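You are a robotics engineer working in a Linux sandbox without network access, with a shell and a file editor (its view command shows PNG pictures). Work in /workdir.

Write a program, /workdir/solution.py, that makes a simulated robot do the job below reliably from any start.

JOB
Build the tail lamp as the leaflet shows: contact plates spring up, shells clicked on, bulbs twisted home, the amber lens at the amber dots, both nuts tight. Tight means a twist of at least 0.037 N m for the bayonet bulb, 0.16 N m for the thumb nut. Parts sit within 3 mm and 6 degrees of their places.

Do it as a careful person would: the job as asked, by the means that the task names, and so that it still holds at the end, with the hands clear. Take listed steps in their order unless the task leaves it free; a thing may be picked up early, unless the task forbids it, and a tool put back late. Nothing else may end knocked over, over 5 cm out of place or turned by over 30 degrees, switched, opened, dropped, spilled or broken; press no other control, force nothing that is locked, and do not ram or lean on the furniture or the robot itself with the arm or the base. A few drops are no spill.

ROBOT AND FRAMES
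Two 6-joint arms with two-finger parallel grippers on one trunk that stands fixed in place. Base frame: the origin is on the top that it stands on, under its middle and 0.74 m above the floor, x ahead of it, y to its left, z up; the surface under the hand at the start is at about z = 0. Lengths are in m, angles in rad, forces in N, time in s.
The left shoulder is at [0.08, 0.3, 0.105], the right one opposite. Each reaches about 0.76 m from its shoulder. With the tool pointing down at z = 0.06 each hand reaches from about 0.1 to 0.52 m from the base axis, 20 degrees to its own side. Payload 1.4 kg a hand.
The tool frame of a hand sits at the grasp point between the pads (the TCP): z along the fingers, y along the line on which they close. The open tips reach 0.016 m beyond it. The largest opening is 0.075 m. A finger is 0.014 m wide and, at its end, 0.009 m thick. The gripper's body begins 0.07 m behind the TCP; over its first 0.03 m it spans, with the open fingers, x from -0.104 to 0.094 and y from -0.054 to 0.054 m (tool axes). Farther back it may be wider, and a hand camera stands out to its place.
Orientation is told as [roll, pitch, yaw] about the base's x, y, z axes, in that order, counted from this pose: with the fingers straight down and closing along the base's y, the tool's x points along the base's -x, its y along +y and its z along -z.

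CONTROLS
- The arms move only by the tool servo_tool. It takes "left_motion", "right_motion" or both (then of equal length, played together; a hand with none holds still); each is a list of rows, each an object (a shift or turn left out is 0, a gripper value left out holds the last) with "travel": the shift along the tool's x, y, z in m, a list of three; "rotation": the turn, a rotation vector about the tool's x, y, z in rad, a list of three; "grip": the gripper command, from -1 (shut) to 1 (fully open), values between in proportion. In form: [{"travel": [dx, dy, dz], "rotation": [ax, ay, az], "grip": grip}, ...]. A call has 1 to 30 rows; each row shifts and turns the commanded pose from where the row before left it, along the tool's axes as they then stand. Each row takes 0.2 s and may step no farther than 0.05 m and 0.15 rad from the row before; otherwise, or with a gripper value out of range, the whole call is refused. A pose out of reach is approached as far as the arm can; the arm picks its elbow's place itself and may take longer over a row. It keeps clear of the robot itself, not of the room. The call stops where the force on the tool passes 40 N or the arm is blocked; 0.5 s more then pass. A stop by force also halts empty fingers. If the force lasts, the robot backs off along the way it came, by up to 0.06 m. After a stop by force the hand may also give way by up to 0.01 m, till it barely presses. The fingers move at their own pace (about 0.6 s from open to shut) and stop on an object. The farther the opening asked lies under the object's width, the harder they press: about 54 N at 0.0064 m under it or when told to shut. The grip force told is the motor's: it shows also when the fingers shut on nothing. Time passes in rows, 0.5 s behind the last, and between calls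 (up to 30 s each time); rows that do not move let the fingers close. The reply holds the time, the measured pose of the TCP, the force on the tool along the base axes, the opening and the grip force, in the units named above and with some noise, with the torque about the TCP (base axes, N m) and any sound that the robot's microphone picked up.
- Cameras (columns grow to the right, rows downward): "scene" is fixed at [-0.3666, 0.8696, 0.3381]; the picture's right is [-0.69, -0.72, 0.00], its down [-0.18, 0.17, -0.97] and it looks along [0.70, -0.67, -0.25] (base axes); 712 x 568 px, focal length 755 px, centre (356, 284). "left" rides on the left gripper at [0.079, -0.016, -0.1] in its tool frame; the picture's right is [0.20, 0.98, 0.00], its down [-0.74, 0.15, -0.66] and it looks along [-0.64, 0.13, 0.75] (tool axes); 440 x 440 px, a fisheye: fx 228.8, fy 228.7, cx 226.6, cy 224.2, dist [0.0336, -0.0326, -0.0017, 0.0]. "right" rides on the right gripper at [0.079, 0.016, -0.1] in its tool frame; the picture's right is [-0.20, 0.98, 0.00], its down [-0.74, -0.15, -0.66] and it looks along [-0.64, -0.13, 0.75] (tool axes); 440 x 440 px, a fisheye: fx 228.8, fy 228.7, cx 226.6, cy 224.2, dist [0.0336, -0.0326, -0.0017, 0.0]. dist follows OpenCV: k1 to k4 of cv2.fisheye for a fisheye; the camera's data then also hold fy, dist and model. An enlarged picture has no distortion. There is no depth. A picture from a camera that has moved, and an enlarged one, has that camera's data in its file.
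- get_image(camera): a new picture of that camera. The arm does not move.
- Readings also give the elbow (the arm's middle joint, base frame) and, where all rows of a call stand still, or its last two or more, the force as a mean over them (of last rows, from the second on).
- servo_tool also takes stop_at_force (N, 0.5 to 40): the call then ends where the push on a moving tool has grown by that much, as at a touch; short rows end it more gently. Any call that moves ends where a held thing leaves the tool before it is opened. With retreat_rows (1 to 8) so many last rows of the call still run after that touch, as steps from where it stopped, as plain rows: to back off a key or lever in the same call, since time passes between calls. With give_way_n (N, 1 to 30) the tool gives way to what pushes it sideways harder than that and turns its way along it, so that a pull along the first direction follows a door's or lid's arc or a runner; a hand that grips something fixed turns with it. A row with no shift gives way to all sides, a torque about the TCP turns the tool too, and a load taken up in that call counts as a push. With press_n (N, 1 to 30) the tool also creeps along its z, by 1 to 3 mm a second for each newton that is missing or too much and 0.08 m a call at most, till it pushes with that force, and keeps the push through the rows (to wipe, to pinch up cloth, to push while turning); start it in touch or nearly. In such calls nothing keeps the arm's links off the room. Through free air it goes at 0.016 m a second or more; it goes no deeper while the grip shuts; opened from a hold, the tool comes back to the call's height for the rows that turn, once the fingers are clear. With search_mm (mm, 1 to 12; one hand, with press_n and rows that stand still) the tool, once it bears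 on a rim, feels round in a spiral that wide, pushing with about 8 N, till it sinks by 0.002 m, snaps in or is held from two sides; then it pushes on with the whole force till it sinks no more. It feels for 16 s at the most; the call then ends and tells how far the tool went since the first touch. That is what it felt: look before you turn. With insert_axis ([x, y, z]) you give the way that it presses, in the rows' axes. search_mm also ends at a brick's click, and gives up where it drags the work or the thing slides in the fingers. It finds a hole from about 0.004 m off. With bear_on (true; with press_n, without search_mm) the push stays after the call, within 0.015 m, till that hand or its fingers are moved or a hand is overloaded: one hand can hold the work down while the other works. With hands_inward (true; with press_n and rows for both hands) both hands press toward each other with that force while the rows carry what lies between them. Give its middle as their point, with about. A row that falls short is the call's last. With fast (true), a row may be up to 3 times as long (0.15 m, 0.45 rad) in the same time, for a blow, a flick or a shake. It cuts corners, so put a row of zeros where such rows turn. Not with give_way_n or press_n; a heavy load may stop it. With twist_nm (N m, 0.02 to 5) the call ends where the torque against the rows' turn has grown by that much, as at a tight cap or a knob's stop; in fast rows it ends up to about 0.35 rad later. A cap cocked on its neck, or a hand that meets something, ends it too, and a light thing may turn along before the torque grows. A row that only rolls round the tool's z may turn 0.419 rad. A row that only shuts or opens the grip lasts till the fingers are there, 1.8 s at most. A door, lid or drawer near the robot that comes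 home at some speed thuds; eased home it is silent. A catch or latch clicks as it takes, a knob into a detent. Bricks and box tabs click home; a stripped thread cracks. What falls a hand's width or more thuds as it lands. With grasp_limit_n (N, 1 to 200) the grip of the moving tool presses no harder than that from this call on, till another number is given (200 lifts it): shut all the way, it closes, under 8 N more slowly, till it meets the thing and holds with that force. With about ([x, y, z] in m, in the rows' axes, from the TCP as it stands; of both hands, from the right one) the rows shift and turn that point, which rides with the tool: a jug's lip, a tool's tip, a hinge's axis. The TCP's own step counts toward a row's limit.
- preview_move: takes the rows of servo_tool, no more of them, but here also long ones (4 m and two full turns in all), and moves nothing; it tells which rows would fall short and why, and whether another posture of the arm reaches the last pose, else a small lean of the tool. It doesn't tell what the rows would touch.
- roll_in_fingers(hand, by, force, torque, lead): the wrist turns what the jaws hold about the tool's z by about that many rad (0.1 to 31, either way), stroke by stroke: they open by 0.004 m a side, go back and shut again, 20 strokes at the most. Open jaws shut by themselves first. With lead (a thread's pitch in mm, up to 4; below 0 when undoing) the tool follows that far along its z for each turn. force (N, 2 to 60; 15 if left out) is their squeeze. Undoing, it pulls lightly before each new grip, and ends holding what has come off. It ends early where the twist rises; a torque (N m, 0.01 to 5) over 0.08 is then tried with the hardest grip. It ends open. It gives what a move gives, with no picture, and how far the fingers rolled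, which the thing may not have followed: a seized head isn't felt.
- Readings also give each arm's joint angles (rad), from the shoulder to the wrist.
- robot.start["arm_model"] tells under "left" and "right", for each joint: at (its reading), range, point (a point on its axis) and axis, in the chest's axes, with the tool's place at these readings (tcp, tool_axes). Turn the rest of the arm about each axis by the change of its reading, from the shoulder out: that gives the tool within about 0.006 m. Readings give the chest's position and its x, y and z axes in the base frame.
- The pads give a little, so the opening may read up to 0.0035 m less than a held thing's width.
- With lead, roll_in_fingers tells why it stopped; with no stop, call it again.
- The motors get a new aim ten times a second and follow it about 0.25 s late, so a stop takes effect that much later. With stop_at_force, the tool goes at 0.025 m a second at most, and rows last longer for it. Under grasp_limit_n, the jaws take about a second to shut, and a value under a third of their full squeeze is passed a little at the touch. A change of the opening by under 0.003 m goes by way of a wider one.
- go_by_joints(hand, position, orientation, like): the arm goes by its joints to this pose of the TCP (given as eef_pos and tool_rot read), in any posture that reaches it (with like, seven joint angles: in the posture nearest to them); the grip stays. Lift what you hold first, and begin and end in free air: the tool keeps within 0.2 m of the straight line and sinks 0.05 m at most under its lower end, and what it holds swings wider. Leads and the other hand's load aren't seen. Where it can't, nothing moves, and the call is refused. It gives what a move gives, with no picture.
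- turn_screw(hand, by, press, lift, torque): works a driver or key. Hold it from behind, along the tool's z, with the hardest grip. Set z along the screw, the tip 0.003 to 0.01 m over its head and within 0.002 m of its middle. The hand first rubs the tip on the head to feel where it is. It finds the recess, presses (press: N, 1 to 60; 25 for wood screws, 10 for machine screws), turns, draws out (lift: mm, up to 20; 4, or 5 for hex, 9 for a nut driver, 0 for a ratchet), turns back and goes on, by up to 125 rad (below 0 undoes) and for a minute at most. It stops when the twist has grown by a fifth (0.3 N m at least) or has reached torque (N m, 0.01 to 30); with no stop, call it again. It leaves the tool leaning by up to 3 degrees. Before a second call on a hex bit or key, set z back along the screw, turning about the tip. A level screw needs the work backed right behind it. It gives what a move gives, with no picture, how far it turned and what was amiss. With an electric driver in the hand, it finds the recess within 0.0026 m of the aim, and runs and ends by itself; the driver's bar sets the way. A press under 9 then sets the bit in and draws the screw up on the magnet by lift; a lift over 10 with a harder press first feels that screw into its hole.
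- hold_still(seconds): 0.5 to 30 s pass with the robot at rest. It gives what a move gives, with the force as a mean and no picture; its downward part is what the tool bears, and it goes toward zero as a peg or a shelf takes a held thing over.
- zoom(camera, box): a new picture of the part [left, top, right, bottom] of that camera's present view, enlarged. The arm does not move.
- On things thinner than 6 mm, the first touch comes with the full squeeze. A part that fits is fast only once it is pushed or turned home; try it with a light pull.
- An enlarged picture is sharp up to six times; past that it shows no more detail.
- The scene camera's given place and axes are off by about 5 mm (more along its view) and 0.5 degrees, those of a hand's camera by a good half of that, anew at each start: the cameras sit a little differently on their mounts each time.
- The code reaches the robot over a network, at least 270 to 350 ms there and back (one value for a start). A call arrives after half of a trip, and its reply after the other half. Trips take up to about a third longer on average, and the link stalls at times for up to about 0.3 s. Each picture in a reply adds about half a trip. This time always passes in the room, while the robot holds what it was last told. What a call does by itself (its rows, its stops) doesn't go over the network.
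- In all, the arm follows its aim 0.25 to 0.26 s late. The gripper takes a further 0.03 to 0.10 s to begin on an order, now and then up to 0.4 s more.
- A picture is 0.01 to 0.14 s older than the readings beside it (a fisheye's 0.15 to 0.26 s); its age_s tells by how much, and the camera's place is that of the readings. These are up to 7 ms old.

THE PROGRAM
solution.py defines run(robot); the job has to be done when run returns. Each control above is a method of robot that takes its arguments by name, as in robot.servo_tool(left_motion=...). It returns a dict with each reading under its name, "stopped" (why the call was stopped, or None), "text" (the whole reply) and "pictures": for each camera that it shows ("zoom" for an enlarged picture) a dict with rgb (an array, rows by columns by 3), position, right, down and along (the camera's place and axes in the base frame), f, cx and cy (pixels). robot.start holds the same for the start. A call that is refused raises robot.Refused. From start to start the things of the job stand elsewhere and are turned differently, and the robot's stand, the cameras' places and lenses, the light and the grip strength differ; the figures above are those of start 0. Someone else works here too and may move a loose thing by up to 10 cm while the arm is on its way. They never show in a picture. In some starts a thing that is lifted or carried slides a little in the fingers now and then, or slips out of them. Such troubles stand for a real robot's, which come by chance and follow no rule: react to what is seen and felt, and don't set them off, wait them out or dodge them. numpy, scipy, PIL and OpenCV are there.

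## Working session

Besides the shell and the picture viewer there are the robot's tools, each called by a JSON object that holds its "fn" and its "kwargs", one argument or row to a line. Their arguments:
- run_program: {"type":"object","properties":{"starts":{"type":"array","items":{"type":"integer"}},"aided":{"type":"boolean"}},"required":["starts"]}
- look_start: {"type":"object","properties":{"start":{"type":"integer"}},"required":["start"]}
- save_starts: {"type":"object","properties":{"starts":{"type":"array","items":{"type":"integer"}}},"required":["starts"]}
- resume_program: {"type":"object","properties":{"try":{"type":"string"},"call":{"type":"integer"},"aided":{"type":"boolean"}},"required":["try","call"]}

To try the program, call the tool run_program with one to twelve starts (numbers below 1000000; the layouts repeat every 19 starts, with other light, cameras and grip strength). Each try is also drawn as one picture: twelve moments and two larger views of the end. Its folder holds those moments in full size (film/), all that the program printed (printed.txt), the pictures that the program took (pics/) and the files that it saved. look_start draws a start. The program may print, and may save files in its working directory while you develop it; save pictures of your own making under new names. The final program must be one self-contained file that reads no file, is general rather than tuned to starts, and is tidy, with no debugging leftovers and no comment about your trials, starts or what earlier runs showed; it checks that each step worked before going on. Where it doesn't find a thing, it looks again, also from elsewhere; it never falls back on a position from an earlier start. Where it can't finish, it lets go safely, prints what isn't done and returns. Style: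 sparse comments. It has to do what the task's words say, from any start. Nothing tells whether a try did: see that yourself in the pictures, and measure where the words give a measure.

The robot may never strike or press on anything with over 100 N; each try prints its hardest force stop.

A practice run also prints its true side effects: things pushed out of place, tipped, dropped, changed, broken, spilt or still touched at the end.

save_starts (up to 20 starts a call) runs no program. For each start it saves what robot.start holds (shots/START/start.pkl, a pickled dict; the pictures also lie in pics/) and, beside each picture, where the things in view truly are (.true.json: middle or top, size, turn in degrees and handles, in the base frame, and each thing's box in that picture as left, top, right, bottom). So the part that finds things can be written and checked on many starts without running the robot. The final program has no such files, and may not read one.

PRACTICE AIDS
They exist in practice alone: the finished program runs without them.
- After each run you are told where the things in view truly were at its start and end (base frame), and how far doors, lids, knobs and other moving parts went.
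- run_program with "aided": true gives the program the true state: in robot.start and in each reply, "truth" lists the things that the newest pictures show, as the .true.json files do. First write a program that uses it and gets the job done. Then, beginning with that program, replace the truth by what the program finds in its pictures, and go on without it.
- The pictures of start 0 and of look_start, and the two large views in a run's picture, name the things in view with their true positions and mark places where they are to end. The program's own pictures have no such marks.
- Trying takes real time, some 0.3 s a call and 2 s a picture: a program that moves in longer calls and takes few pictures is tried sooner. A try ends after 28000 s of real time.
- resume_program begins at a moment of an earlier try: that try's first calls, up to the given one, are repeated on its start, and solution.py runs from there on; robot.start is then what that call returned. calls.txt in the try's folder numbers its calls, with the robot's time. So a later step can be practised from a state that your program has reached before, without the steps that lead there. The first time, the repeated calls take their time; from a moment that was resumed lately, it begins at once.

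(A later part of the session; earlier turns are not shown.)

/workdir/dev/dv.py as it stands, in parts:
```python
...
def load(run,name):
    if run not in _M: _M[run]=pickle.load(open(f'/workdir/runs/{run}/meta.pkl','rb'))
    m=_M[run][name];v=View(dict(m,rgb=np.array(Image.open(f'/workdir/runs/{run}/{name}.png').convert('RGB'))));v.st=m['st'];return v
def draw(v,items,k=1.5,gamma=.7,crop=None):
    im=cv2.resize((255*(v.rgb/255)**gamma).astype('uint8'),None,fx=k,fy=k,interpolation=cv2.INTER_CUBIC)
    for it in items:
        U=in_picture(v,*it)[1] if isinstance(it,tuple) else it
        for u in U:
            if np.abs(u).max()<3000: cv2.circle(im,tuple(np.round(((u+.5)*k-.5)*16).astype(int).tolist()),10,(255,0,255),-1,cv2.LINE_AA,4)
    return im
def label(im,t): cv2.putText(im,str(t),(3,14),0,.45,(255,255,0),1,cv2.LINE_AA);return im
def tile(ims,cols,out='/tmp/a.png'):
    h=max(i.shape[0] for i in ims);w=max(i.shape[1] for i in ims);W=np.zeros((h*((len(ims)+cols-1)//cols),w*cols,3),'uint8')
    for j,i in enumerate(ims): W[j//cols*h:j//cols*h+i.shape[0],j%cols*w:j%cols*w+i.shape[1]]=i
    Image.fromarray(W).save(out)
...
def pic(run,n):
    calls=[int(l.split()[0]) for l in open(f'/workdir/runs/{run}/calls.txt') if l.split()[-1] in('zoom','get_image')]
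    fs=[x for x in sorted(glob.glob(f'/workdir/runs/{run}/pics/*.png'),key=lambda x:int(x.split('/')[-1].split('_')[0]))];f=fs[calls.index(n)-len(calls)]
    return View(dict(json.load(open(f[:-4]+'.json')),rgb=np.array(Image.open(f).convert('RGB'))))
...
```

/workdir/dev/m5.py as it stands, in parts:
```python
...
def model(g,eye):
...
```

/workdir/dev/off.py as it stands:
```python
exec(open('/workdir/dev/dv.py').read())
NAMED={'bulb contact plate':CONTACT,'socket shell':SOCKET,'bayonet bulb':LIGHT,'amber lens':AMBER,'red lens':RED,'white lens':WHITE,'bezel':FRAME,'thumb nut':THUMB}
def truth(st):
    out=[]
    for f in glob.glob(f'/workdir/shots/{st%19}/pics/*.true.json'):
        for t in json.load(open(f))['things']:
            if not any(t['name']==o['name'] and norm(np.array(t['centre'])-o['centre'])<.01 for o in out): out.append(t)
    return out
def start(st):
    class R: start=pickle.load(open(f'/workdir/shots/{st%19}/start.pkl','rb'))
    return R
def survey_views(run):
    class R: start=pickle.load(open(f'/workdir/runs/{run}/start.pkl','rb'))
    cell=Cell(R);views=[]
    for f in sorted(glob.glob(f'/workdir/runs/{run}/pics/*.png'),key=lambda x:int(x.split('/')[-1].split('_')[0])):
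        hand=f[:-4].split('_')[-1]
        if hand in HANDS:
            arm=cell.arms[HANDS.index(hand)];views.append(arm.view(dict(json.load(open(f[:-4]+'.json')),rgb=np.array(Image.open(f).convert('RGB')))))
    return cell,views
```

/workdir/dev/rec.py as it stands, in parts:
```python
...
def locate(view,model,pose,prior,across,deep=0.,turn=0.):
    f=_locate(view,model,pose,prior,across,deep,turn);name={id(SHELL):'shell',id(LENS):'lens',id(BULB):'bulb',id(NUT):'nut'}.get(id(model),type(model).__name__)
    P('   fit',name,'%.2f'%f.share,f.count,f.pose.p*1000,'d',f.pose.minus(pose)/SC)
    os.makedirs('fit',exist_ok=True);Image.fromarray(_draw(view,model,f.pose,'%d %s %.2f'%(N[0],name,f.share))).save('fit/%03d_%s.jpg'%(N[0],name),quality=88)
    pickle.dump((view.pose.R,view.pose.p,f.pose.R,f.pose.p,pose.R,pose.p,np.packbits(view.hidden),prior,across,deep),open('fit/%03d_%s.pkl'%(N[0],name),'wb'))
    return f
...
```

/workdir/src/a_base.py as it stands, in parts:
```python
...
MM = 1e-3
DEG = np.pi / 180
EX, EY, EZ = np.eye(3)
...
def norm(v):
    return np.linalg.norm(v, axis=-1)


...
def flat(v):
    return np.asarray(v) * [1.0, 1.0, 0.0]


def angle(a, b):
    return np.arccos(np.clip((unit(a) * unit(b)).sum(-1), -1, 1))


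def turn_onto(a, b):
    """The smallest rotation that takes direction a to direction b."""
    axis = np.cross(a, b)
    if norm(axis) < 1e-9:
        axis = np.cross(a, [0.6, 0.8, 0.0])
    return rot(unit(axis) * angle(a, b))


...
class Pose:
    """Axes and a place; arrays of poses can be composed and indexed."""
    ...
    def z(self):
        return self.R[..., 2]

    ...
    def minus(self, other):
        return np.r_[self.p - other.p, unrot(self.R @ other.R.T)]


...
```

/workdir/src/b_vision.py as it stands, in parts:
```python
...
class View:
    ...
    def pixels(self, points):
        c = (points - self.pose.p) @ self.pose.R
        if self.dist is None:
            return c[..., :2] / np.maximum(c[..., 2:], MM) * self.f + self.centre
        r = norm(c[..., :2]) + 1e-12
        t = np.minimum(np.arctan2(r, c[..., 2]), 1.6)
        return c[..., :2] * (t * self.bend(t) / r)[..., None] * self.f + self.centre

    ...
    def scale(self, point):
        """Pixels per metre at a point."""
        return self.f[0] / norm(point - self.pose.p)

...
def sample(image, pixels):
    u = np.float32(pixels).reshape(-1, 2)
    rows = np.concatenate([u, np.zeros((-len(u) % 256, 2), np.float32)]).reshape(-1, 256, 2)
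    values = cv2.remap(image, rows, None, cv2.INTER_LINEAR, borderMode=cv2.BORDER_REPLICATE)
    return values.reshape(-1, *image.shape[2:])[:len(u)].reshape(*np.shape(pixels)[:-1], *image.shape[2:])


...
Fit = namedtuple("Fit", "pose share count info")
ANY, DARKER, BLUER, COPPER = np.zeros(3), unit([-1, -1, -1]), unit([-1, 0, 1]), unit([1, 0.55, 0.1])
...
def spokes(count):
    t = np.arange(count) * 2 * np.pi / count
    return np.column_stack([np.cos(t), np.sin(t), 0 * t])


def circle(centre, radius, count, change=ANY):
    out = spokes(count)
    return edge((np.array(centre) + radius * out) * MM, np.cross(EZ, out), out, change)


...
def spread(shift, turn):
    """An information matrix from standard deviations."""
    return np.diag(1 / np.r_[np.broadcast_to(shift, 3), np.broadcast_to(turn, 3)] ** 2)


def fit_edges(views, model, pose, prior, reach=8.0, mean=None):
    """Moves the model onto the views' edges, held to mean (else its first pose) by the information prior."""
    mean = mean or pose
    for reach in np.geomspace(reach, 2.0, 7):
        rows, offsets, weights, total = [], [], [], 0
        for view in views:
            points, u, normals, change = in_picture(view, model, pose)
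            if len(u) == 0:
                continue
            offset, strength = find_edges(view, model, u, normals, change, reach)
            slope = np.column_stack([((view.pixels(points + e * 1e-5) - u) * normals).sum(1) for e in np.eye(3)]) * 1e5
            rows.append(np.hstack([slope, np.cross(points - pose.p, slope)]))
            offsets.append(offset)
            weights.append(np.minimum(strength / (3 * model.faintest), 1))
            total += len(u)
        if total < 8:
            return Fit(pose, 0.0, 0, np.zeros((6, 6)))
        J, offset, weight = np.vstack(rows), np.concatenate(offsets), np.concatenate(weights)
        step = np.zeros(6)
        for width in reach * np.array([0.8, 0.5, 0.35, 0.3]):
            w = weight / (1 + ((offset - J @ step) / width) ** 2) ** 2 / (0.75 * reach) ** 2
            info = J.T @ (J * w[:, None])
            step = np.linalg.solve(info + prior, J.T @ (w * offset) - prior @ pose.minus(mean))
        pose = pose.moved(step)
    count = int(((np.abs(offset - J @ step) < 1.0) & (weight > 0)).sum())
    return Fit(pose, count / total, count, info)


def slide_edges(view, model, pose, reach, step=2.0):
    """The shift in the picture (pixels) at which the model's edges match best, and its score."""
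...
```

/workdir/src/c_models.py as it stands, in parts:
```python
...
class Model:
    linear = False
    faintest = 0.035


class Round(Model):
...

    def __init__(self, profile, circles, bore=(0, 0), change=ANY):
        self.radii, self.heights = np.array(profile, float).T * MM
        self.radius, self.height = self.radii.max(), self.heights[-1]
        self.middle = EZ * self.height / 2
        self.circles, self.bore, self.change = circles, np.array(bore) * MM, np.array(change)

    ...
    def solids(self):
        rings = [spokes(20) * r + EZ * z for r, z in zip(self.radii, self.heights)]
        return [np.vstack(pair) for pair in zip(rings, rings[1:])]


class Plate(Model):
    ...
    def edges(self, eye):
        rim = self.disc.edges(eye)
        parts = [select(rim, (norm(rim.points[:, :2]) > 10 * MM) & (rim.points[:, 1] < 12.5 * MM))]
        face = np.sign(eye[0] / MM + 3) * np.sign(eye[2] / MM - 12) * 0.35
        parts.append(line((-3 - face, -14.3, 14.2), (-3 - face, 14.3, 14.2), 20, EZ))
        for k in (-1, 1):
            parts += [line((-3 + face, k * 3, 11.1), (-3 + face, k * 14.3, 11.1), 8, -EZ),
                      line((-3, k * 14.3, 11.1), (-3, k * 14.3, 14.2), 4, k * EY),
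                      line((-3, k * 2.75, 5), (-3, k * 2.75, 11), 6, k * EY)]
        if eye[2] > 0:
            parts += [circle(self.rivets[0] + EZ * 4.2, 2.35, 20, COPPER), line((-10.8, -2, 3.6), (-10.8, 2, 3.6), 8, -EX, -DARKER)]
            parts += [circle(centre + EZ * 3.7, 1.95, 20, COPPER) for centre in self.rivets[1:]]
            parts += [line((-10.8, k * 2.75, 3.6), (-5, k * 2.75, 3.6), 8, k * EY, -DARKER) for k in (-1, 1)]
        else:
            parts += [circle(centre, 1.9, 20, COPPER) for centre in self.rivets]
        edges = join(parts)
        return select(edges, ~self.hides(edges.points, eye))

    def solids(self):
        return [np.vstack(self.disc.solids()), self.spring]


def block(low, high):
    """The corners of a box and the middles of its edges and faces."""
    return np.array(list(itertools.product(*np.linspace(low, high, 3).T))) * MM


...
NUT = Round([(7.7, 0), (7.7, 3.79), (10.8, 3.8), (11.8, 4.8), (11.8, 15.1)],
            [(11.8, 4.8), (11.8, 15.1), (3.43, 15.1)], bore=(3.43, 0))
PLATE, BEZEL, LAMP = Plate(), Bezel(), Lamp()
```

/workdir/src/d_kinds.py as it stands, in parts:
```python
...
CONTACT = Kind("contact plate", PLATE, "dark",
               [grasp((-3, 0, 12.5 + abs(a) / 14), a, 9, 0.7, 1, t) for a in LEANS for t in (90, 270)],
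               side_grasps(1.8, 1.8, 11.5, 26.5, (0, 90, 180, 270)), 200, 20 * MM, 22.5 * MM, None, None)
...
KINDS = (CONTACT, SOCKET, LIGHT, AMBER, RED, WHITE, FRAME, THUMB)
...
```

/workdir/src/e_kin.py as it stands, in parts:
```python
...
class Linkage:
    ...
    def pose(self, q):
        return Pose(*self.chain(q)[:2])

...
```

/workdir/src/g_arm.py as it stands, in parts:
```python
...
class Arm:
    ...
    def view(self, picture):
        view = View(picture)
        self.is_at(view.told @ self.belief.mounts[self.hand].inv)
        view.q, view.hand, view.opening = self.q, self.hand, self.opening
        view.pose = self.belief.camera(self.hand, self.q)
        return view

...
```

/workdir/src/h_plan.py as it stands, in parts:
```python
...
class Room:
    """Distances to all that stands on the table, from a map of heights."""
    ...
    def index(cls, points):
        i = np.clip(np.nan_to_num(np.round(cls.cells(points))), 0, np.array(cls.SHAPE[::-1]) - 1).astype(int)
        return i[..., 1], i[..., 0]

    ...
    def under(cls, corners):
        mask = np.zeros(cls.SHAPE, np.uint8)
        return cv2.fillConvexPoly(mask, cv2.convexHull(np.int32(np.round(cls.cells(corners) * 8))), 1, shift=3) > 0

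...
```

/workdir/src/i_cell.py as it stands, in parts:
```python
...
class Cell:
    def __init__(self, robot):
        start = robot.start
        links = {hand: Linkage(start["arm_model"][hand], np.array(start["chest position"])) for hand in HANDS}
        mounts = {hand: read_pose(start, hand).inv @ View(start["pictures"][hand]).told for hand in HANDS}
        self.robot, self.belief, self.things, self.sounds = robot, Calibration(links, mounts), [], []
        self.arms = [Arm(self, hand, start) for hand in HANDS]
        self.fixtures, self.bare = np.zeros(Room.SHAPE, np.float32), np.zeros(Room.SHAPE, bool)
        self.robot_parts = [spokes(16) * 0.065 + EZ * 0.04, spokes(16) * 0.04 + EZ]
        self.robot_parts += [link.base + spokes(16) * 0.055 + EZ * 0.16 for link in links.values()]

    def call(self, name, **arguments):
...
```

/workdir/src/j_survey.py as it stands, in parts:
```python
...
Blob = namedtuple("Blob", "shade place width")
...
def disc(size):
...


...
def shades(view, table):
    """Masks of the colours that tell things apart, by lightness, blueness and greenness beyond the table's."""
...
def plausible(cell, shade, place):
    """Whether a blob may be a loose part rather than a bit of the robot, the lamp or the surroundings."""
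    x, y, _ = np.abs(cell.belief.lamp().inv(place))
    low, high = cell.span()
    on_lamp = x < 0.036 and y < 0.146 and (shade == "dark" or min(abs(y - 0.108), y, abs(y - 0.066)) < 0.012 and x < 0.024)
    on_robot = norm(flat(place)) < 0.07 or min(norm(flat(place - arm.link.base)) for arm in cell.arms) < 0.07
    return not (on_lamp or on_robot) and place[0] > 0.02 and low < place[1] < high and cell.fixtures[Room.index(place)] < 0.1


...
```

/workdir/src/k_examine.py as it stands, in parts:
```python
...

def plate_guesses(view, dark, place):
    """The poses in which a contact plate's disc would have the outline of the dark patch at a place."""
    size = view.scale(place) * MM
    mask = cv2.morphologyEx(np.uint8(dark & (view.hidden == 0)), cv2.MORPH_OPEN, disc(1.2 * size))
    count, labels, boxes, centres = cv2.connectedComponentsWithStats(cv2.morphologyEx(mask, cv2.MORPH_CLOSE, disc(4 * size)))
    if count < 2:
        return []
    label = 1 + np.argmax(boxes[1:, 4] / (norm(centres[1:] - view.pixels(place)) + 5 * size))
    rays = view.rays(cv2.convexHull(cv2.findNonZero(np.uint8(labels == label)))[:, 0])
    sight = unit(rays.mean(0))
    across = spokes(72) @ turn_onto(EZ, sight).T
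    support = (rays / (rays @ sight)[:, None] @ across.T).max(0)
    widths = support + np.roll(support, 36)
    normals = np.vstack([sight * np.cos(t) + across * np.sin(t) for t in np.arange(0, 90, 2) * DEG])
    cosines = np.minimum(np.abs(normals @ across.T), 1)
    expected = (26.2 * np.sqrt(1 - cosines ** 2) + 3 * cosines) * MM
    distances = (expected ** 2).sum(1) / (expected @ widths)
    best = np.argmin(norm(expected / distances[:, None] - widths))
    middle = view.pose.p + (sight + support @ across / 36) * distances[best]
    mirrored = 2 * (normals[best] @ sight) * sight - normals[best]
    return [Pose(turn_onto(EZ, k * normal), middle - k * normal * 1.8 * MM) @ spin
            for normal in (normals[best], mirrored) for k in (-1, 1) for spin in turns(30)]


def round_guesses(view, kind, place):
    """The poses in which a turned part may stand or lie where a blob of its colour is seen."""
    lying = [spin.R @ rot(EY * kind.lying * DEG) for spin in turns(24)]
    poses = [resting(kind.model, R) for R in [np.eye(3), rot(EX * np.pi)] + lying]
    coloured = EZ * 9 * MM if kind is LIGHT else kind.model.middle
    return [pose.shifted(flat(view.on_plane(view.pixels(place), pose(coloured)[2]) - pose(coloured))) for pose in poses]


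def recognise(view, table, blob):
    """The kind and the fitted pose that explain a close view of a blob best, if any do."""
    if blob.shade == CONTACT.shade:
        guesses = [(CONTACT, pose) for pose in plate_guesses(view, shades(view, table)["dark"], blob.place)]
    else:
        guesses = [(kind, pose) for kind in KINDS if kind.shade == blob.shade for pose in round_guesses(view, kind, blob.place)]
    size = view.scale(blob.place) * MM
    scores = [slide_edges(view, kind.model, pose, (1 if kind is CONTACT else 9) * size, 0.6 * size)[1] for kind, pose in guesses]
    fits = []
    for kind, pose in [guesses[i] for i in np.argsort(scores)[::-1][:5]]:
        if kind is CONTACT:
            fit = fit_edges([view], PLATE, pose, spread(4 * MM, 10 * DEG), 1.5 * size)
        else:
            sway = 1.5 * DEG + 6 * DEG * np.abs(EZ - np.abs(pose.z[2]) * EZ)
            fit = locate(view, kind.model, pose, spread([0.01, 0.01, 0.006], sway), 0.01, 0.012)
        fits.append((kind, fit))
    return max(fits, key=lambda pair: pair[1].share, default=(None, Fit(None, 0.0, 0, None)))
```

View /tmp/a.png

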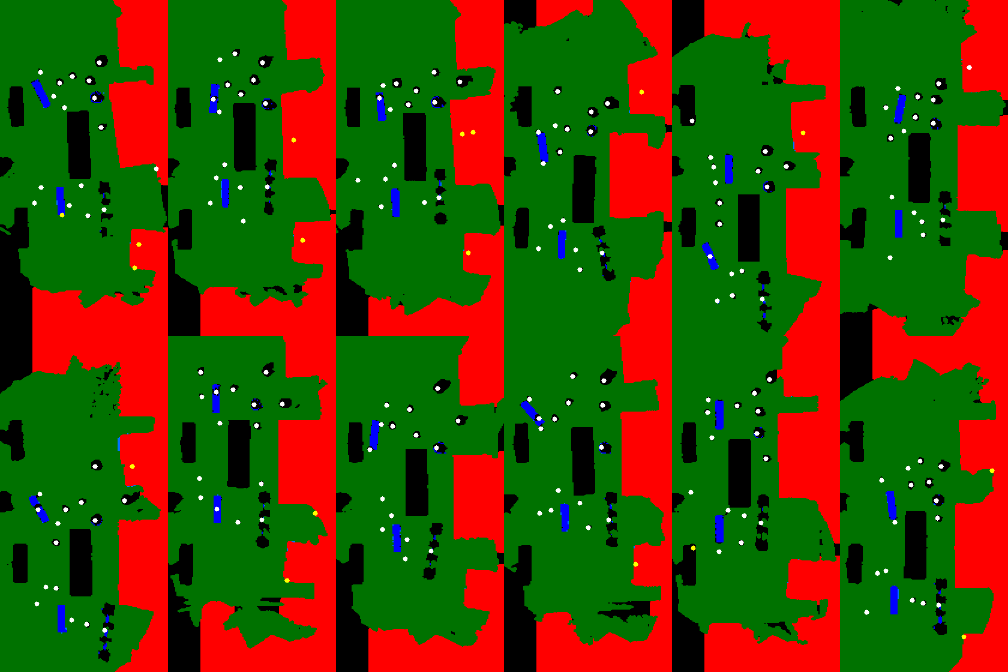

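```bash
cd /workdir; python3 - <<'EOF'
p='src/i_cell.py';s=open(p).read()
s=s.replace("""        self.robot_parts += [link.base + spokes(16) * 0.055 + EZ * 0.16 for link in links.values()]
""","""        for link in links.values():
            self.robot_parts += [link.base + spokes(16) * 0.055 + EZ * 0.16, link.base + block((-36, -100, 0), (36, 100, 22))]
""")
open(p,'w').write(s)
p='src/j_survey.py';s=open(p).read()
s=s.replace("""    on_robot = norm(flat(place)) < 0.07 or min(norm(flat(place - arm.link.base)) for arm in cell.arms) < 0.07
""","""    on_robot = any(Room.under(corners)[Room.index(place)] for corners in cell.robot_parts)
""")
open(p,'w').write(s)
EOF
cat > dev/m28.py <<'EOF'
exec(open('/workdir/dev/off.py').read())
import time,os
def excases(runs):
    for f in sorted(glob.glob(f'/workdir/runs/{runs}/ex/*.pkl')):
        run=f.split('/')[-3];n=int(f.split('/')[-1][:-4]);d=pickle.load(open(f,'rb'));v=pic(run,n);v.pose=Pose(d[0],d[1])
        v.hidden=np.unpackbits(d[2])[:v.hidden.size].reshape(v.hidden.shape);st=int(run.split('start')[1]);b=Blob(*d[3])
        tr=[t for t in truth(st) if t['name'] in NAMED and NAMED[t['name']].shade==b.shade];t=min(tr,key=lambda t:norm(t['centre']-b.place))
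        yield f'{st}/{n}',v,b,d[4],(t if norm(flat(t['centre']-b.place))<.02 else None)
if __name__=='__main__':
    ims=[];ok=0;T=0
    for name,v,b,table,t in excases(sys.argv[1]):
        if b.shade not in sys.argv[2]: continue
        t0=time.time();kind,fit=recognise(v,table,b);T=max(T,time.time()-t0)
        if kind is None: print(name,'none',t and t['name']);continue
        tilt=angle(fit.pose.z,EZ)/DEG;low=fit.pose(np.vstack(kind.model.solids()))[:,2].min()/MM
        good=t and kind is NAMED[t['name']] and abs(tilt-t['tilt'])<7 and abs(low-t['foot_top_z'][0]/MM)<5
        if good and fit.share>.55 and t['tilt']<10: ok+=1;continue
        print(name,'OK ' if good else 'BAD',kind.name,'%.2f %d tilt %.0f low %.0f'%(fit.share,fit.count,tilt,low),'|',t and (t['name'],t['tilt'],t['foot_top_z'][0]))
        ims.append(label(cv2.resize(draw(v,[(kind.model,fit.pose)],k=1),(250,250),interpolation=cv2.INTER_AREA),name+' %.2f'%fit.share))
    print('plain ok',ok,'slowest %.1f'%T)
    if ims: tile(ims[:30],6,sys.argv[3])
EOF
(python3 dev/m28.py '020*' dark /tmp/a.png > /tmp/o1 2>&1 & python3 dev/m28.py '020*' brass,slate,amber,red,white /tmp/b.png > /tmp/o2 2>&1; wait); cat /tmp/o1 /tmp/o2 | cut -c1-130
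```

```text
0/60 BAD contact plate 0.28 64 tilt 83 low 28 | None
0/105 BAD contact plate 0.28 48 tilt 131 low 1 | ('bulb contact plate', 146, -0.008)
0/108 BAD contact plate 0.40 71 tilt 138 low 1 | ('bulb contact plate', 146, -0.008)
0/123 BAD contact plate 0.51 86 tilt 177 low -14 | ('bulb contact plate', 0, 0.0)
1/50 BAD contact plate 0.12 25 tilt 116 low 72 | None
1/94 BAD contact plate 0.43 78 tilt 157 low -12 | ('bulb contact plate', 23, -0.002)
1/97 BAD contact plate 0.17 32 tilt 106 low 70 | None
1/103 BAD contact plate 0.31 52 tilt 141 low 9 | ('bulb contact plate', 0, 0.018)
1/124 BAD contact plate 0.47 82 tilt 177 low -13 | ('bulb contact plate', 0, 0.0)
10/96 OK  contact plate 0.71 149 tilt 25 low -1 | ('bulb contact plate', 25, -0.001)
10/99 BAD contact plate 0.23 54 tilt 38 low 65 | ('bulb contact plate', 25, -0.001)
13/97 BAD contact plate 0.41 88 tilt 10 low 16 | ('bulb contact plate', 0, 0.0)
13/107 BAD contact plate 0.74 177 tilt 2 low 7 | ('bulb contact plate', 0, 0.0)
16/90 BAD contact plate 0.31 51 tilt 128 low 2 | ('bulb contact plate', 0, 0.0)
16/93 BAD contact plate 0.51 88 tilt 179 low -15 | ('bulb contact plate', 0, 0.0)
16/99 BAD contact plate 0.31 52 tilt 154 low 8 | ('bulb contact plate', 30, 0.008)
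16/102 BAD contact plate 0.33 56 tilt 148 low 3 | ('bulb contact plate', 30, 0.008)
16/111 BAD contact plate 0.49 105 tilt 2 low 6 | ('bulb contact plate', 0, 0.0)
16/114 BAD contact plate 0.25 46 tilt 148 low 42 | ('bulb contact plate', 0, 0.0)
17/108 BAD contact plate 0.38 65 tilt 173 low 1 | ('bulb contact plate', 0, 0.0)
18/85 BAD contact plate 0.60 115 tilt 85 low 4 | ('bulb contact plate', 88, -0.003)
18/106 BAD contact plate 0.74 161 tilt 2 low 9 | ('bulb contact plate', 0, 0.0)
2/87 BAD contact plate 0.42 96 tilt 10 low 3 | ('bulb contact plate', 0, 0.0)
2/97 BAD contact plate 0.43 76 tilt 116 low 17 | ('bulb contact plate', 0, 0.018)
2/101 BAD contact plate 0.42 71 tilt 161 low 2 | ('bulb contact plate', 0, 0.018)
2/110 BAD contact plate 0.21 43 tilt 45 low 75 | ('bulb contact plate', 0, 0.0)
4/114 BAD contact plate 0.36 59 tilt 146 low 8 | None
4/117 BAD contact plate 0.26 48 tilt 167 low 36 | None
5/88 BAD contact plate 0.44 75 tilt 126 low 12 | ('bulb contact plate', 146, -0.008)
5/91 BAD contact plate 0.44 88 tilt 146 low 3 | ('bulb contact plate', 146, -0.008)
5/99 BAD contact plate 0.30 52 tilt 174 low 16 | ('bulb contact plate', 0, 0.018)
5/102 BAD contact plate 0.31 53 tilt 160 low 24 | ('bulb contact plate', 0, 0.018)
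8/110 BAD contact plate 0.54 93 tilt 128 low -0 | ('bulb contact plate', 133, -0.007)
8/113 BAD contact plate 0.56 100 tilt 130 low -1 | ('bulb contact plate', 133, -0.007)
9/90 BAD contact plate 0.19 47 tilt 31 low 77 | ('bulb contact plate', 28, -0.002)
plain ok 30 slowest 2.2
0/75 BAD bulb 0.76 121 tilt 2 low 9 | ('bayonet bulb', 0, 0.0)
0/83 BAD bulb 0.77 121 tilt 3 low 6 | ('bayonet bulb', 0, 0.0)
0/87 BAD bulb 0.00 0 tilt 86 low 0 | None
0/114 BAD white lens 0.67 93 tilt 1 low 4 | None
0/126 BAD red lens 0.83 113 tilt 0 low 2 | None
1/62 BAD bulb 0.82 130 tilt 1 low 7 | ('bayonet bulb', 0, 0.0)
1/115 BAD white lens 0.74 103 tilt 1 low 3 | None
1/118 BAD red lens 0.81 111 tilt 1 low 2 | None
10/66 BAD bulb 0.80 125 tilt 3 low 6 | ('bayonet bulb', 0, 0.0)
13/50 BAD bulb 0.77 122 tilt 3 low 7 | ('bayonet bulb', 0, 0.0)
13/53 BAD bulb 0.86 133 tilt 3 low 10 | ('bayonet bulb', 0, 0.0)
13/85 OK  amber lens 0.54 75 tilt 0 low 3 | ('amber lens', 0, 0.0)
13/104 BAD white lens 0.61 83 tilt 0 low 6 | ('white lens', 0, 0.0)
16/57 BAD bulb 0.84 132 tilt 3 low 5 | ('bayonet bulb', 0, 0.0)
16/61 BAD bulb 0.80 126 tilt 1 low 8 | ('bayonet bulb', 0, 0.0)
16/64 BAD bulb 0.84 133 tilt 1 low 7 | ('bayonet bulb', 0, 0.0)
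16/83 BAD bulb 0.89 141 tilt 1 low 8 | ('bayonet bulb', 0, 0.0)
16/108 BAD socket shell 0.91 101 tilt 179 low -13 | ('socket shell', 0, 0.0)
16/117 BAD red lens 0.78 107 tilt 0 low 6 | None
16/120 BAD socket shell 0.88 98 tilt 179 low -10 | None
17/57 OK  thumb nut 0.49 69 tilt 2 low -2 | ('thumb nut', 0, 0.0)
17/60 OK  thumb nut 0.53 71 tilt 0 low -1 | ('thumb nut', 0, 0.0)
17/63 BAD thumb nut 0.49 69 tilt 2 low -6 | ('thumb nut', 0, 0.0)
17/70 OK  bulb 0.68 123 tilt 84 low -0 | ('bayonet bulb', 85, -0.005)
17/74 OK  bulb 0.79 127 tilt 83 low -1 | ('bayonet bulb', 85, -0.005)
17/105 BAD socket shell 0.89 99 tilt 179 low -12 | ('socket shell', 0, 0.0)
17/114 BAD socket shell 0.91 101 tilt 178 low -10 | ('socket shell', 0, 0.0)
17/117 BAD red lens 0.80 111 tilt 1 low 7 | ('red lens', 0, 0.0)
18/54 BAD bulb 0.78 122 tilt 2 low 2 | None
18/57 BAD bulb 0.92 134 tilt 2 low 3 | None
18/60 BAD thumb nut 0.56 78 tilt 1 low -2 | None
18/65 BAD thumb nut 0.60 84 tilt 2 low -2 | None
18/68 BAD thumb nut 0.60 84 tilt 3 low -4 | None
18/74 BAD bulb 0.88 137 tilt 1 low -1 | None
18/92 BAD amber lens 0.77 105 tilt 0 low 10 | ('amber lens', 0, 0.0)
2/50 BAD thumb nut 0.61 86 tilt 1 low 2 | None
2/59 BAD bulb 0.82 132 tilt 3 low 5 | ('bayonet bulb', 0, 0.0)
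2/91 BAD amber lens 0.74 102 tilt 1 low 6 | ('amber lens', 0, 0.0)
2/104 BAD socket shell 0.91 258 tilt 2 low -6 | ('socket shell', 0, 0.0)
2/107 BAD white lens 0.67 93 tilt 2 low -4 | None
2/117 BAD red lens 0.80 109 tilt 2 low -5 | None
4/66 BAD bulb 0.53 82 tilt 1 low 11 | ('bayonet bulb', 0, 0.005)
4/102 BAD amber lens 0.73 102 tilt 1 low 6 | ('amber lens', 0, 0.0)
4/105 BAD white lens 0.72 99 tilt 1 low 7 | ('white lens', 0, 0.0)
4/120 BAD socket shell 0.91 101 tilt 178 low -9 | ('socket shell', 0, 0.0)
4/123 BAD socket shell 0.88 233 tilt 3 low 7 | ('socket shell', 0, 0.0)
4/126 BAD red lens 0.83 116 tilt 1 low 8 | ('red lens', 0, 0.0)
5/58 BAD thumb nut 0.51 72 tilt 2 low -6 | ('thumb nut', 0, 0.0)
5/61 BAD thumb nut 0.49 69 tilt 180 low -0 | ('thumb nut', 0, 0.0)
5/78 BAD thumb nut 0.57 81 tilt 0 low -6 | ('thumb nut', 0, 0.0)
5/82 BAD thumb nut 0.55 77 tilt 2 low -5 | ('thumb nut', 0, 0.0)
5/119 BAD socket shell 0.88 98 tilt 179 low -15 | ('socket shell', 0, 0.0)
8/61 OK  thumb nut 0.51 71 tilt 3 low -4 | ('thumb nut', 0, 0.0)
8/64 OK  thumb nut 0.55 77 tilt 2 low -3 | ('thumb nut', 0, 0.0)
8/67 OK  thumb nut 0.55 77 tilt 2 low -4 | ('thumb nut', 0, 0.0)
8/80 BAD bulb 0.82 128 tilt 3 low 5 | ('bayonet bulb', 0, 0.0)
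9/55 OK  thumb nut 0.54 76 tilt 2 low -2 | ('thumb nut', 0, 0.0)
9/70 BAD bulb 0.90 133 tilt 1 low 0 | None
9/73 BAD bulb 0.82 121 tilt 0 low 0 | None
9/76 OK  thumb nut 0.54 76 tilt 2 low -4 | ('thumb nut', 0, 0.0)
plain ok 123 slowest 3.6
```

View /tmp/a.png

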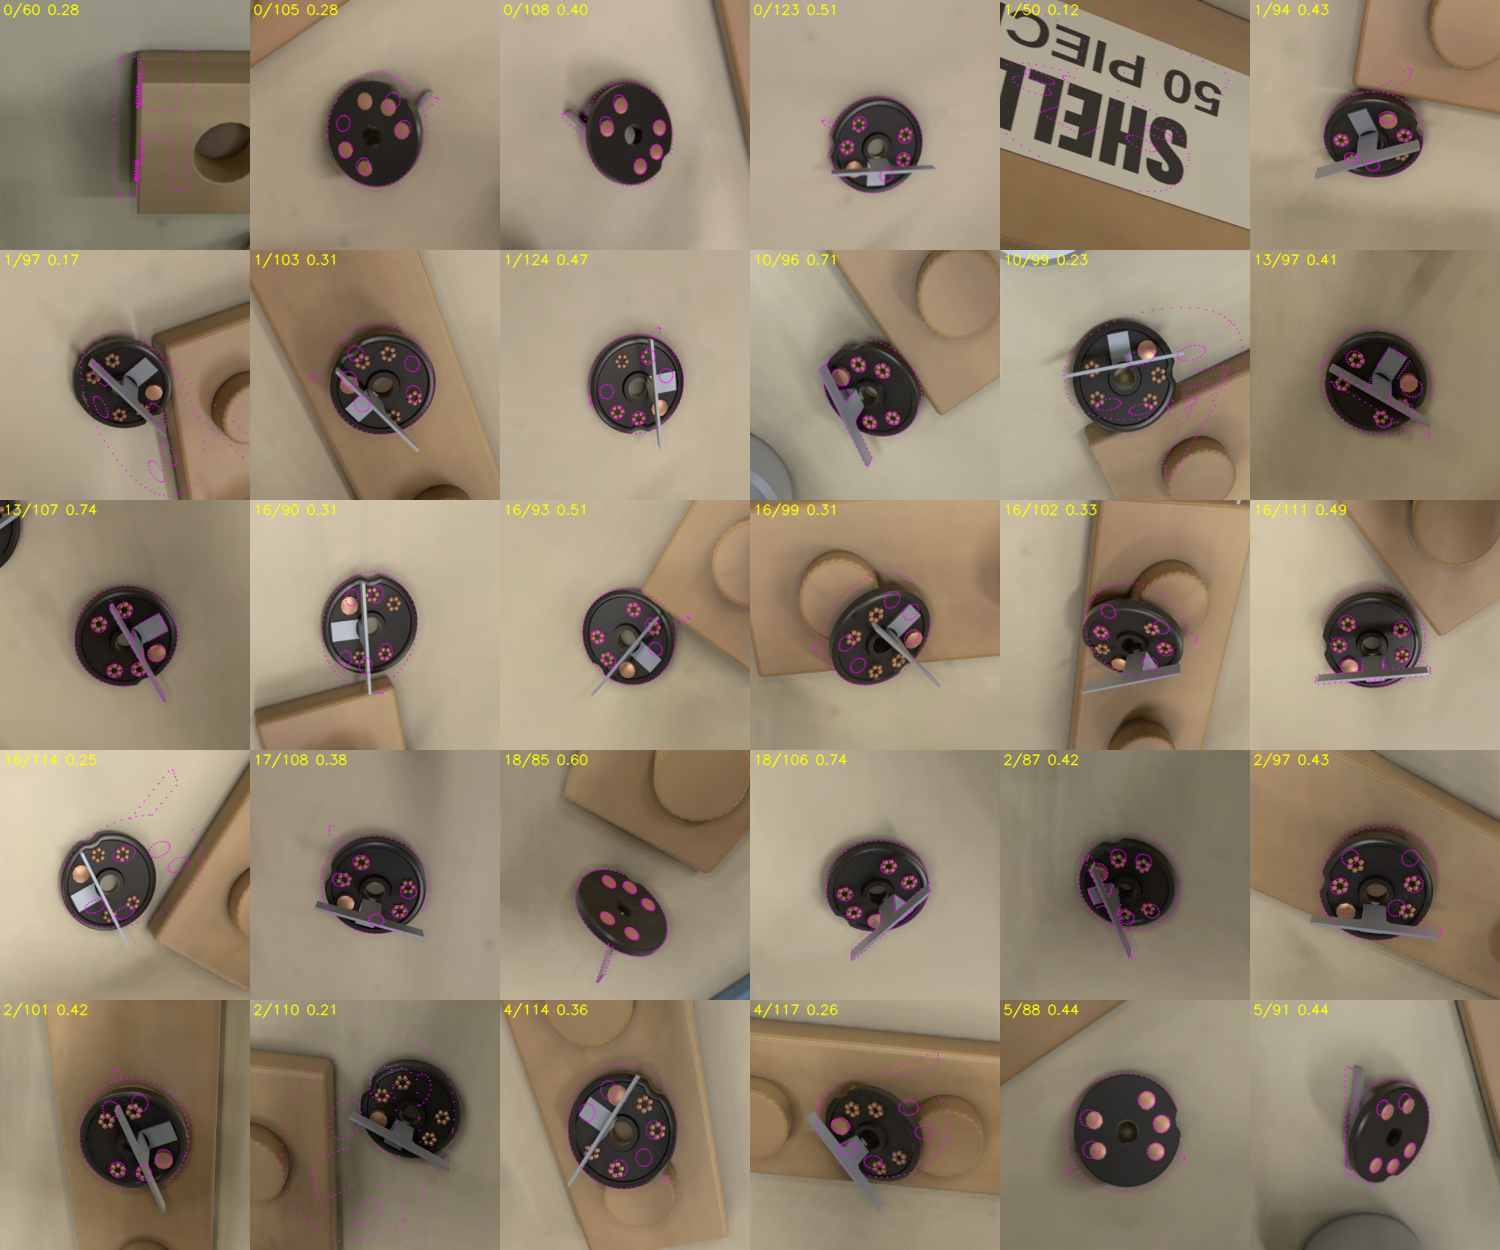

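```bash
cd /workdir; python3 - <<'EOF'
p='src/k_examine.py';s=open(p).read()
a=s.index('def plate_guesses');b=s.index('def round_guesses')
s=s[:a]+'''def plate_guesses(view, dark, place):
    """The poses that put three of a contact plate's rivets on copper spots and explain its black disc best."""
    size = view.scale(place) * MM
    inside = cv2.morphologyEx(np.uint8(dark & (view.hidden == 0)), cv2.MORPH_CLOSE, disc(9 * size))
    warmth = (view.smooth[..., 0] - view.smooth[..., 2]) * inside
    copper = cv2.GaussianBlur(warmth, (0, 0), 1.2 * size) - cv2.GaussianBlur(warmth, (0, 0), 2.6 * size)
    spots = np.argwhere((copper == cv2.dilate(copper, disc(6 * size))) & (copper > 0.5))[:, ::-1]
    spots = spots[norm(spots - view.pixels(place)) < 18 * size]
    spots = spots[np.argsort(-copper[spots[:, 1], spots[:, 0]])[:6]]
    if len(spots) < 3:
        return []
    frame = turn_onto(EZ, place - view.pose.p)
    rays = view.rays(spots) @ frame
    seen = np.array(list(itertools.combinations(rays[:, :2] / rays[:, 2:], 3)))
    triples = np.array(list(itertools.permutations(PLATE.rivets * MM + EZ, 3)))
    affine = np.linalg.solve(triples[:, None], seen).reshape(-1, 3, 2)
    _, stretch, axes = np.linalg.svd(affine[:, :2].transpose(0, 2, 1))
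    distance = 1 / stretch[:, :1]
    slant = axes[:, 1] * np.sqrt(1 - (stretch[:, 1:] * distance) ** 2 + 1e-9)
    xy = np.concatenate([np.dstack([affine[:, :2] * distance[..., None], k * slant]) for k in (-1, 1)])
    R = frame @ np.dstack([xy[:, 0], xy[:, 1], np.cross(xy[:, 0], xy[:, 1])])
    face = view.pose.p + np.tile(np.c_[affine[:, 2] * distance, distance], (2, 1)) @ frame.T
    up = R[..., 2] @ frame[:, 2] < 0
    poses = Pose(R, face - R[..., 2] * 4 * MM * up[:, None])

    def seen_at(image, points, origins):
        return sample(np.float32(image), view.pixels(points * MM @ R.transpose(0, 2, 1) + origins[:, None])).mean(1)
    score = (2 * seen_at(np.clip(copper / copper.max() * 2, -1, 1), PLATE.rivets, face) + seen_at(dark, spokes(24) * 12, face)
             - seen_at(dark, spokes(24) * 16, poses.p + R[..., 2] * 2 * MM) - (np.abs(face[:, 2] - 0.012) > 0.03))
    guesses = []
    for i in np.argsort(-score)[:80]:
        if len(guesses) < 10 and all(norm(poses[i].minus(other)[3:]) > 15 * DEG for other in guesses):
            guesses.append(poses[i])
    return guesses


'''+s[b:]
a=s.index('def recognise')
s=s[:a]+'''def merit(fit):
    return fit.count * (1.5 - 0.5 / max(fit.share, 0.01))


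def recognise(view, table, blob):
    """The kind and the fit that explain a close view of a blob best."""
    size = view.scale(blob.place) * MM
    if blob.shade == CONTACT.shade:
        guesses = plate_guesses(view, shades(view, table)["dark"], blob.place)
        fits = [(CONTACT, fit_edges([view], PLATE, pose, spread(8 * MM, 10 * DEG), 1.5 * size)) for pose in guesses]
    else:
        guesses = [(kind, pose) for kind in KINDS if kind.shade == blob.shade for pose in round_guesses(view, kind, blob.place)]
        scores = [slide_edges(view, kind.model, pose, 9 * size, 0.6 * size)[1] + (pose.z[2] > 0.9) for kind, pose in guesses]
        fits = []
        for kind, pose in [guesses[i] for i in np.argsort(scores)[::-1][:6]]:
            sway = 1 * DEG + 6 * DEG * EZ * (abs(pose.z[2]) < 0.9)
            fits.append((kind, locate(view, kind.model, pose, spread([0.01, 0.01, 0.004], sway), 0.01, 0.012)))
    return max(fits, key=lambda pair: merit(pair[1]), default=(None, Fit(None, 0.0, 0, None)))
'''
open(p,'w').write(s)
p='dev/m28.py';s=open(p).read()
s=s.replace("abs(low-t['foot_top_z'][0]/MM)<5","(t['tilt']>5 or abs(low-t['foot_top_z'][0]/MM)<9)").replace("<.02 else","<.025 else").replace("fit.share>.55 and t['tilt']<10","fit.share>.45 and t['tilt']<45")
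open(p,'w').write(s)
EOF
(python3 dev/m28.py '020*' dark /tmp/a.png > /tmp/o1 2>&1 & python3 dev/m28.py '020*' brass,slate,amber,red,white /tmp/b.png > /tmp/o2 2>&1; wait); cat /tmp/o1; grep -v "| None" /tmp/o2 | cut -c1-130
```

```text
0/60 BAD contact plate 0.30 72 tilt 93 low -1 | None
0/99 BAD contact plate 0.54 130 tilt 8 low -6 | ('bulb contact plate', 0, 0.0)
0/105 OK  contact plate 0.58 101 tilt 145 low -3 | ('bulb contact plate', 146, -0.008)
0/108 OK  contact plate 0.54 96 tilt 145 low -4 | ('bulb contact plate', 146, -0.008)
1/50 BAD contact plate 0.19 40 tilt 99 low -14 | None
10/96 BAD contact plate 0.45 81 tilt 159 low -10 | ('bulb contact plate', 25, -0.001)
18/85 OK  contact plate 0.61 116 tilt 86 low 3 | ('bulb contact plate', 88, -0.003)
5/88 OK  contact plate 0.60 101 tilt 141 low -1 | ('bulb contact plate', 146, -0.008)
5/91 OK  contact plate 0.52 105 tilt 146 low -3 | ('bulb contact plate', 146, -0.008)
5/102 BAD contact plate 0.28 52 tilt 148 low -1 | ('bulb contact plate', 0, 0.018)
8/110 OK  contact plate 0.60 101 tilt 131 low -2 | ('bulb contact plate', 133, -0.007)
8/113 OK  contact plate 0.61 108 tilt 131 low -5 | ('bulb contact plate', 133, -0.007)
plain ok 53 slowest 1.1
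16/50 BAD thumb nut 0.45 63 tilt 180 low -1 | ('thumb nut', 0, 0.0)
17/57 OK  thumb nut 0.39 55 tilt 0 low -0 | ('thumb nut', 0, 0.0)
17/63 OK  thumb nut 0.39 54 tilt 0 low -1 | ('thumb nut', 0, 0.0)
17/70 OK  bulb 0.66 120 tilt 85 low 0 | ('bayonet bulb', 85, -0.005)
17/74 OK  bulb 0.66 105 tilt 84 low -2 | ('bayonet bulb', 85, -0.005)
18/92 BAD amber lens 0.77 104 tilt 0 low 10 | ('amber lens', 0, 0.0)
8/61 BAD thumb nut 0.42 59 tilt 180 low 4 | ('thumb nut', 0, 0.0)
9/55 OK  thumb nut 0.44 62 tilt 1 low -2 | ('thumb nut', 0, 0.0)
9/76 OK  thumb nut 0.39 55 tilt 0 low -3 | ('thumb nut', 0, 0.0)
plain ok 168 slowest 4.2
```

```bash
cd /workdir; cat > /tmp/t.py <<'EOF'
__name__='x';exec(open('/workdir/dev/m28.py').read())
ims=[]
for name,v,b,table,t in excases('020*'):
    if name in ('0/99','10/96','5/102','5/88','16/50','17/57','8/61','9/76'):
        kind,fit=recognise(v,table,b);im=draw(v,[(kind.model,fit.pose)],k=1.3);u=np.int32(v.pixels(b.place)*1.3).clip(185,380)
        ims.append(label(im[u[1]-185:u[1]+185,u[0]-185:u[0]+185].copy(),name+' %.2f'%fit.share))
tile(ims,4)
EOF
python3 /tmp/t.py
```

```text
(no output)
```

View /tmp/a.png

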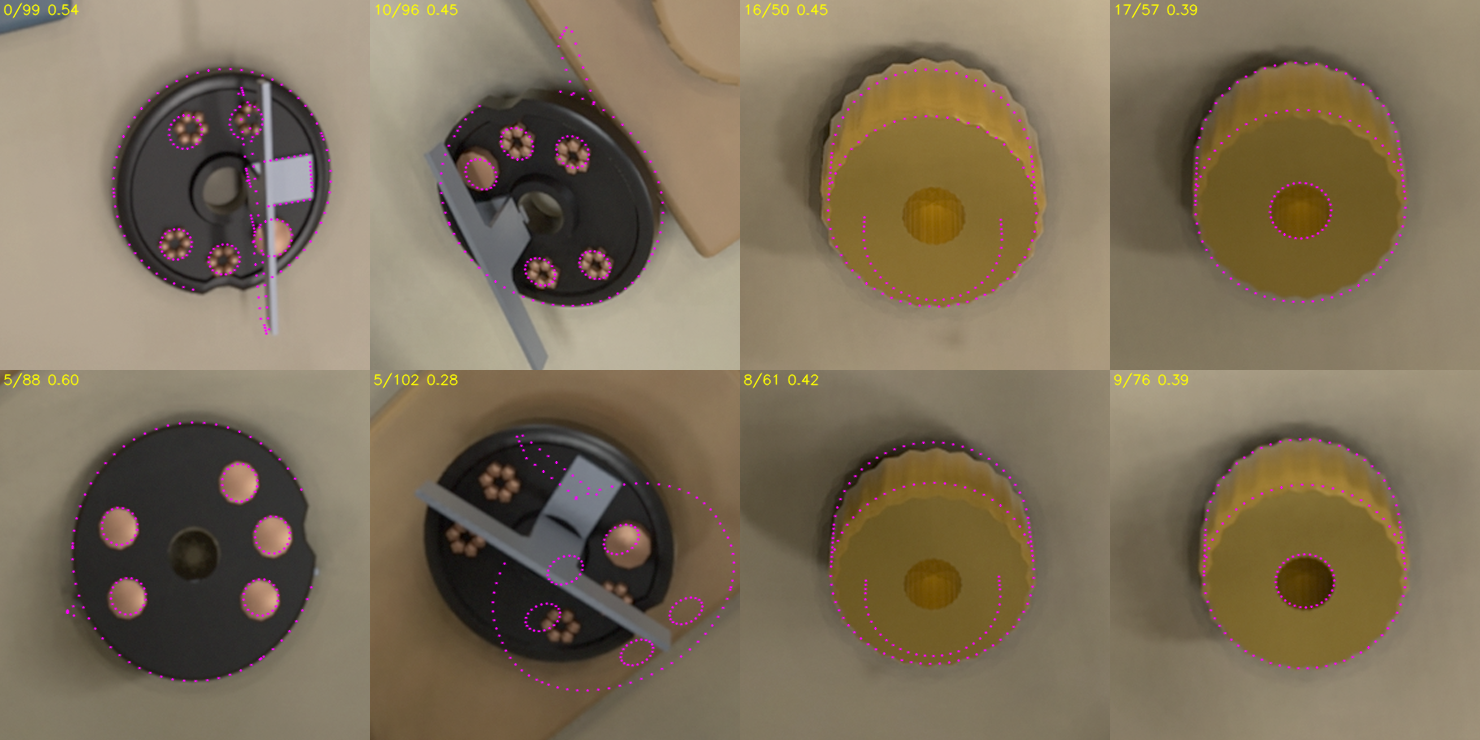

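```bash
cd /workdir; python3 - <<'EOF'
p='src/k_examine.py';s=open(p).read()
s=s.replace('''            guesses.append(poses[i])
    return guesses
''','''            guesses.append(poses[i])
    return guesses + [Pose(turn_onto(pose.z, EZ) @ pose.R, pose.p) for pose in guesses if pose.z[2] > 0.8][:3]
''')
s=s.replace('''        fits = [(CONTACT, fit_edges([view], PLATE, pose, spread(8 * MM, 10 * DEG), 1.5 * size)) for pose in guesses]
''','''        for _ in range(2):
            fits = [(CONTACT, fit_edges([view], PLATE, pose, spread(8 * MM, 10 * DEG), 1.5 * size)) for pose in guesses]
            guesses += [fit.pose for _, fit in fits]
''')
s=s.replace("return fit.count * (1.5 - 0.5 / max(fit.share, 0.01))","return fit.count * (1.5 - 0.5 / max(fit.share, 0.01)) * (1.25 if fit.pose.z[2] > 0.7 else 1)")
open(p,'w').write(s)
p='src/c_models.py';s=open(p).read()
s=s.replace("    faintest = 0.035\n","    faintest = 0.035\n    rough = 0.0\n")
s=s.replace("bore=(0, 0), change=ANY):","bore=(0, 0), change=ANY, rough=0.0):").replace("        self.circles, self.bore, self.change = circles, np.array(bore) * MM, np.array(change)","        self.circles, self.bore, self.change, self.rough = circles, np.array(bore) * MM, np.array(change), rough * MM")
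s=s.replace("[(11.8, 4.8), (11.8, 15.1), (3.43, 15.1)], bore=(3.43, 0))","[(3.43, 0), (7.7, 0), (11.8, 4.8), (11.8, 15.1), (3.43, 15.1)], bore=(3.43, 0), rough=0.3)")
s=s.replace("circle(centre, 1.9, 20, COPPER) for centre in self.rivets]","circle(centre - EZ * 0.1, 2.0, 20, COPPER) for centre in self.rivets]")
open(p,'w').write(s)
p='src/b_vision.py';s=open(p).read()
s=s.replace("""    mean = mean or pose
    for reach in np.geomspace(reach, 2.0, 7):""","""    mean, near = mean or pose, max(1.0, model.rough * views[0].scale(pose.p))
    for reach in np.geomspace(max(reach, 2 * near), 2 * near, 7):""").replace("(np.abs(offset - J @ step) < 1.0)","(np.abs(offset - J @ step) < near)")
open(p,'w').write(s)
EOF
(python3 dev/m28.py '020*' dark /tmp/a.png > /tmp/o1 2>&1 & python3 dev/m28.py '020*' brass /tmp/b.png > /tmp/o2 2>&1; wait); grep -v " OK " /tmp/o1; cat /tmp/o2 | cut -c1-130
```

```text
0/60 BAD contact plate 0.32 73 tilt 87 low -3 | None
1/50 BAD contact plate 0.20 42 tilt 101 low -18 | None
10/96 BAD contact plate 0.48 82 tilt 154 low -9 | ('bulb contact plate', 25, -0.001)
5/102 BAD contact plate 0.28 58 tilt 107 low 30 | ('bulb contact plate', 0, 0.018)
plain ok 54 slowest 3.8
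0/87 BAD bulb 0.00 0 tilt 0 low 0 | None
17/70 OK  bulb 0.66 120 tilt 85 low 0 | ('bayonet bulb', 85, -0.005)
17/74 OK  bulb 0.66 105 tilt 84 low -2 | ('bayonet bulb', 85, -0.005)
18/57 BAD bulb 0.89 130 tilt 2 low 3 | None
18/68 BAD thumb nut 0.69 96 tilt 1 low -3 | None
9/70 BAD bulb 0.90 131 tilt 1 low 0 | None
9/73 BAD bulb 0.84 123 tilt 0 low 0 | None
plain ok 105 slowest 4.7
```

```bash
cd /workdir; cat > /tmp/t.py <<'EOF'
__name__='x';exec(open('/workdir/dev/m28.py').read())
ims=[]
for name,v,b,table,t in excases('020_start[15]*'):
    if name in ('10/96','5/102'):
        dark=shades(v,table)['dark'];size=v.scale(b.place)*MM
        G=plate_guesses(v,dark,b.place);print(name,[(int(angle(g.z,EZ)/DEG),int(g.p[2]/MM)) for g in G])
        inside = cv2.morphologyEx(np.uint8(dark & (v.hidden == 0)), cv2.MORPH_CLOSE, disc(9 * size))
        warmth = (v.smooth[..., 0] - v.smooth[..., 2]) * inside
        copper = cv2.GaussianBlur(warmth, (0, 0), 1.2 * size) - cv2.GaussianBlur(warmth, (0, 0), 2.6 * size)
        spots = np.argwhere((copper == cv2.dilate(copper, disc(6 * size))) & (copper > 0.5))[:, ::-1]
        im=np.uint8(np.dstack([np.clip(128+copper*10,0,255),dark*100,inside*100]))
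        for s in spots: cv2.circle(im,tuple(s.tolist()),3,(255,255,255),-1)
        ims.append(im)
tile(ims,4)
EOF
python3 /tmp/t.py
```

```text
10/96 [(18, -9), (158, 7), (118, 8), (59, 8), (20, 13), (16, 7), (156, -4), (153, 21), (29, 0), (156, 19), (0, -9), (0, 13), (0, 7)]
5/102 [(105, 41), (141, 41), (129, 41), (16, 19), (109, 39), (60, 23), (142, 17), (77, 41), (34, 28), (58, 39), (0, 19), (0, 28)]
```

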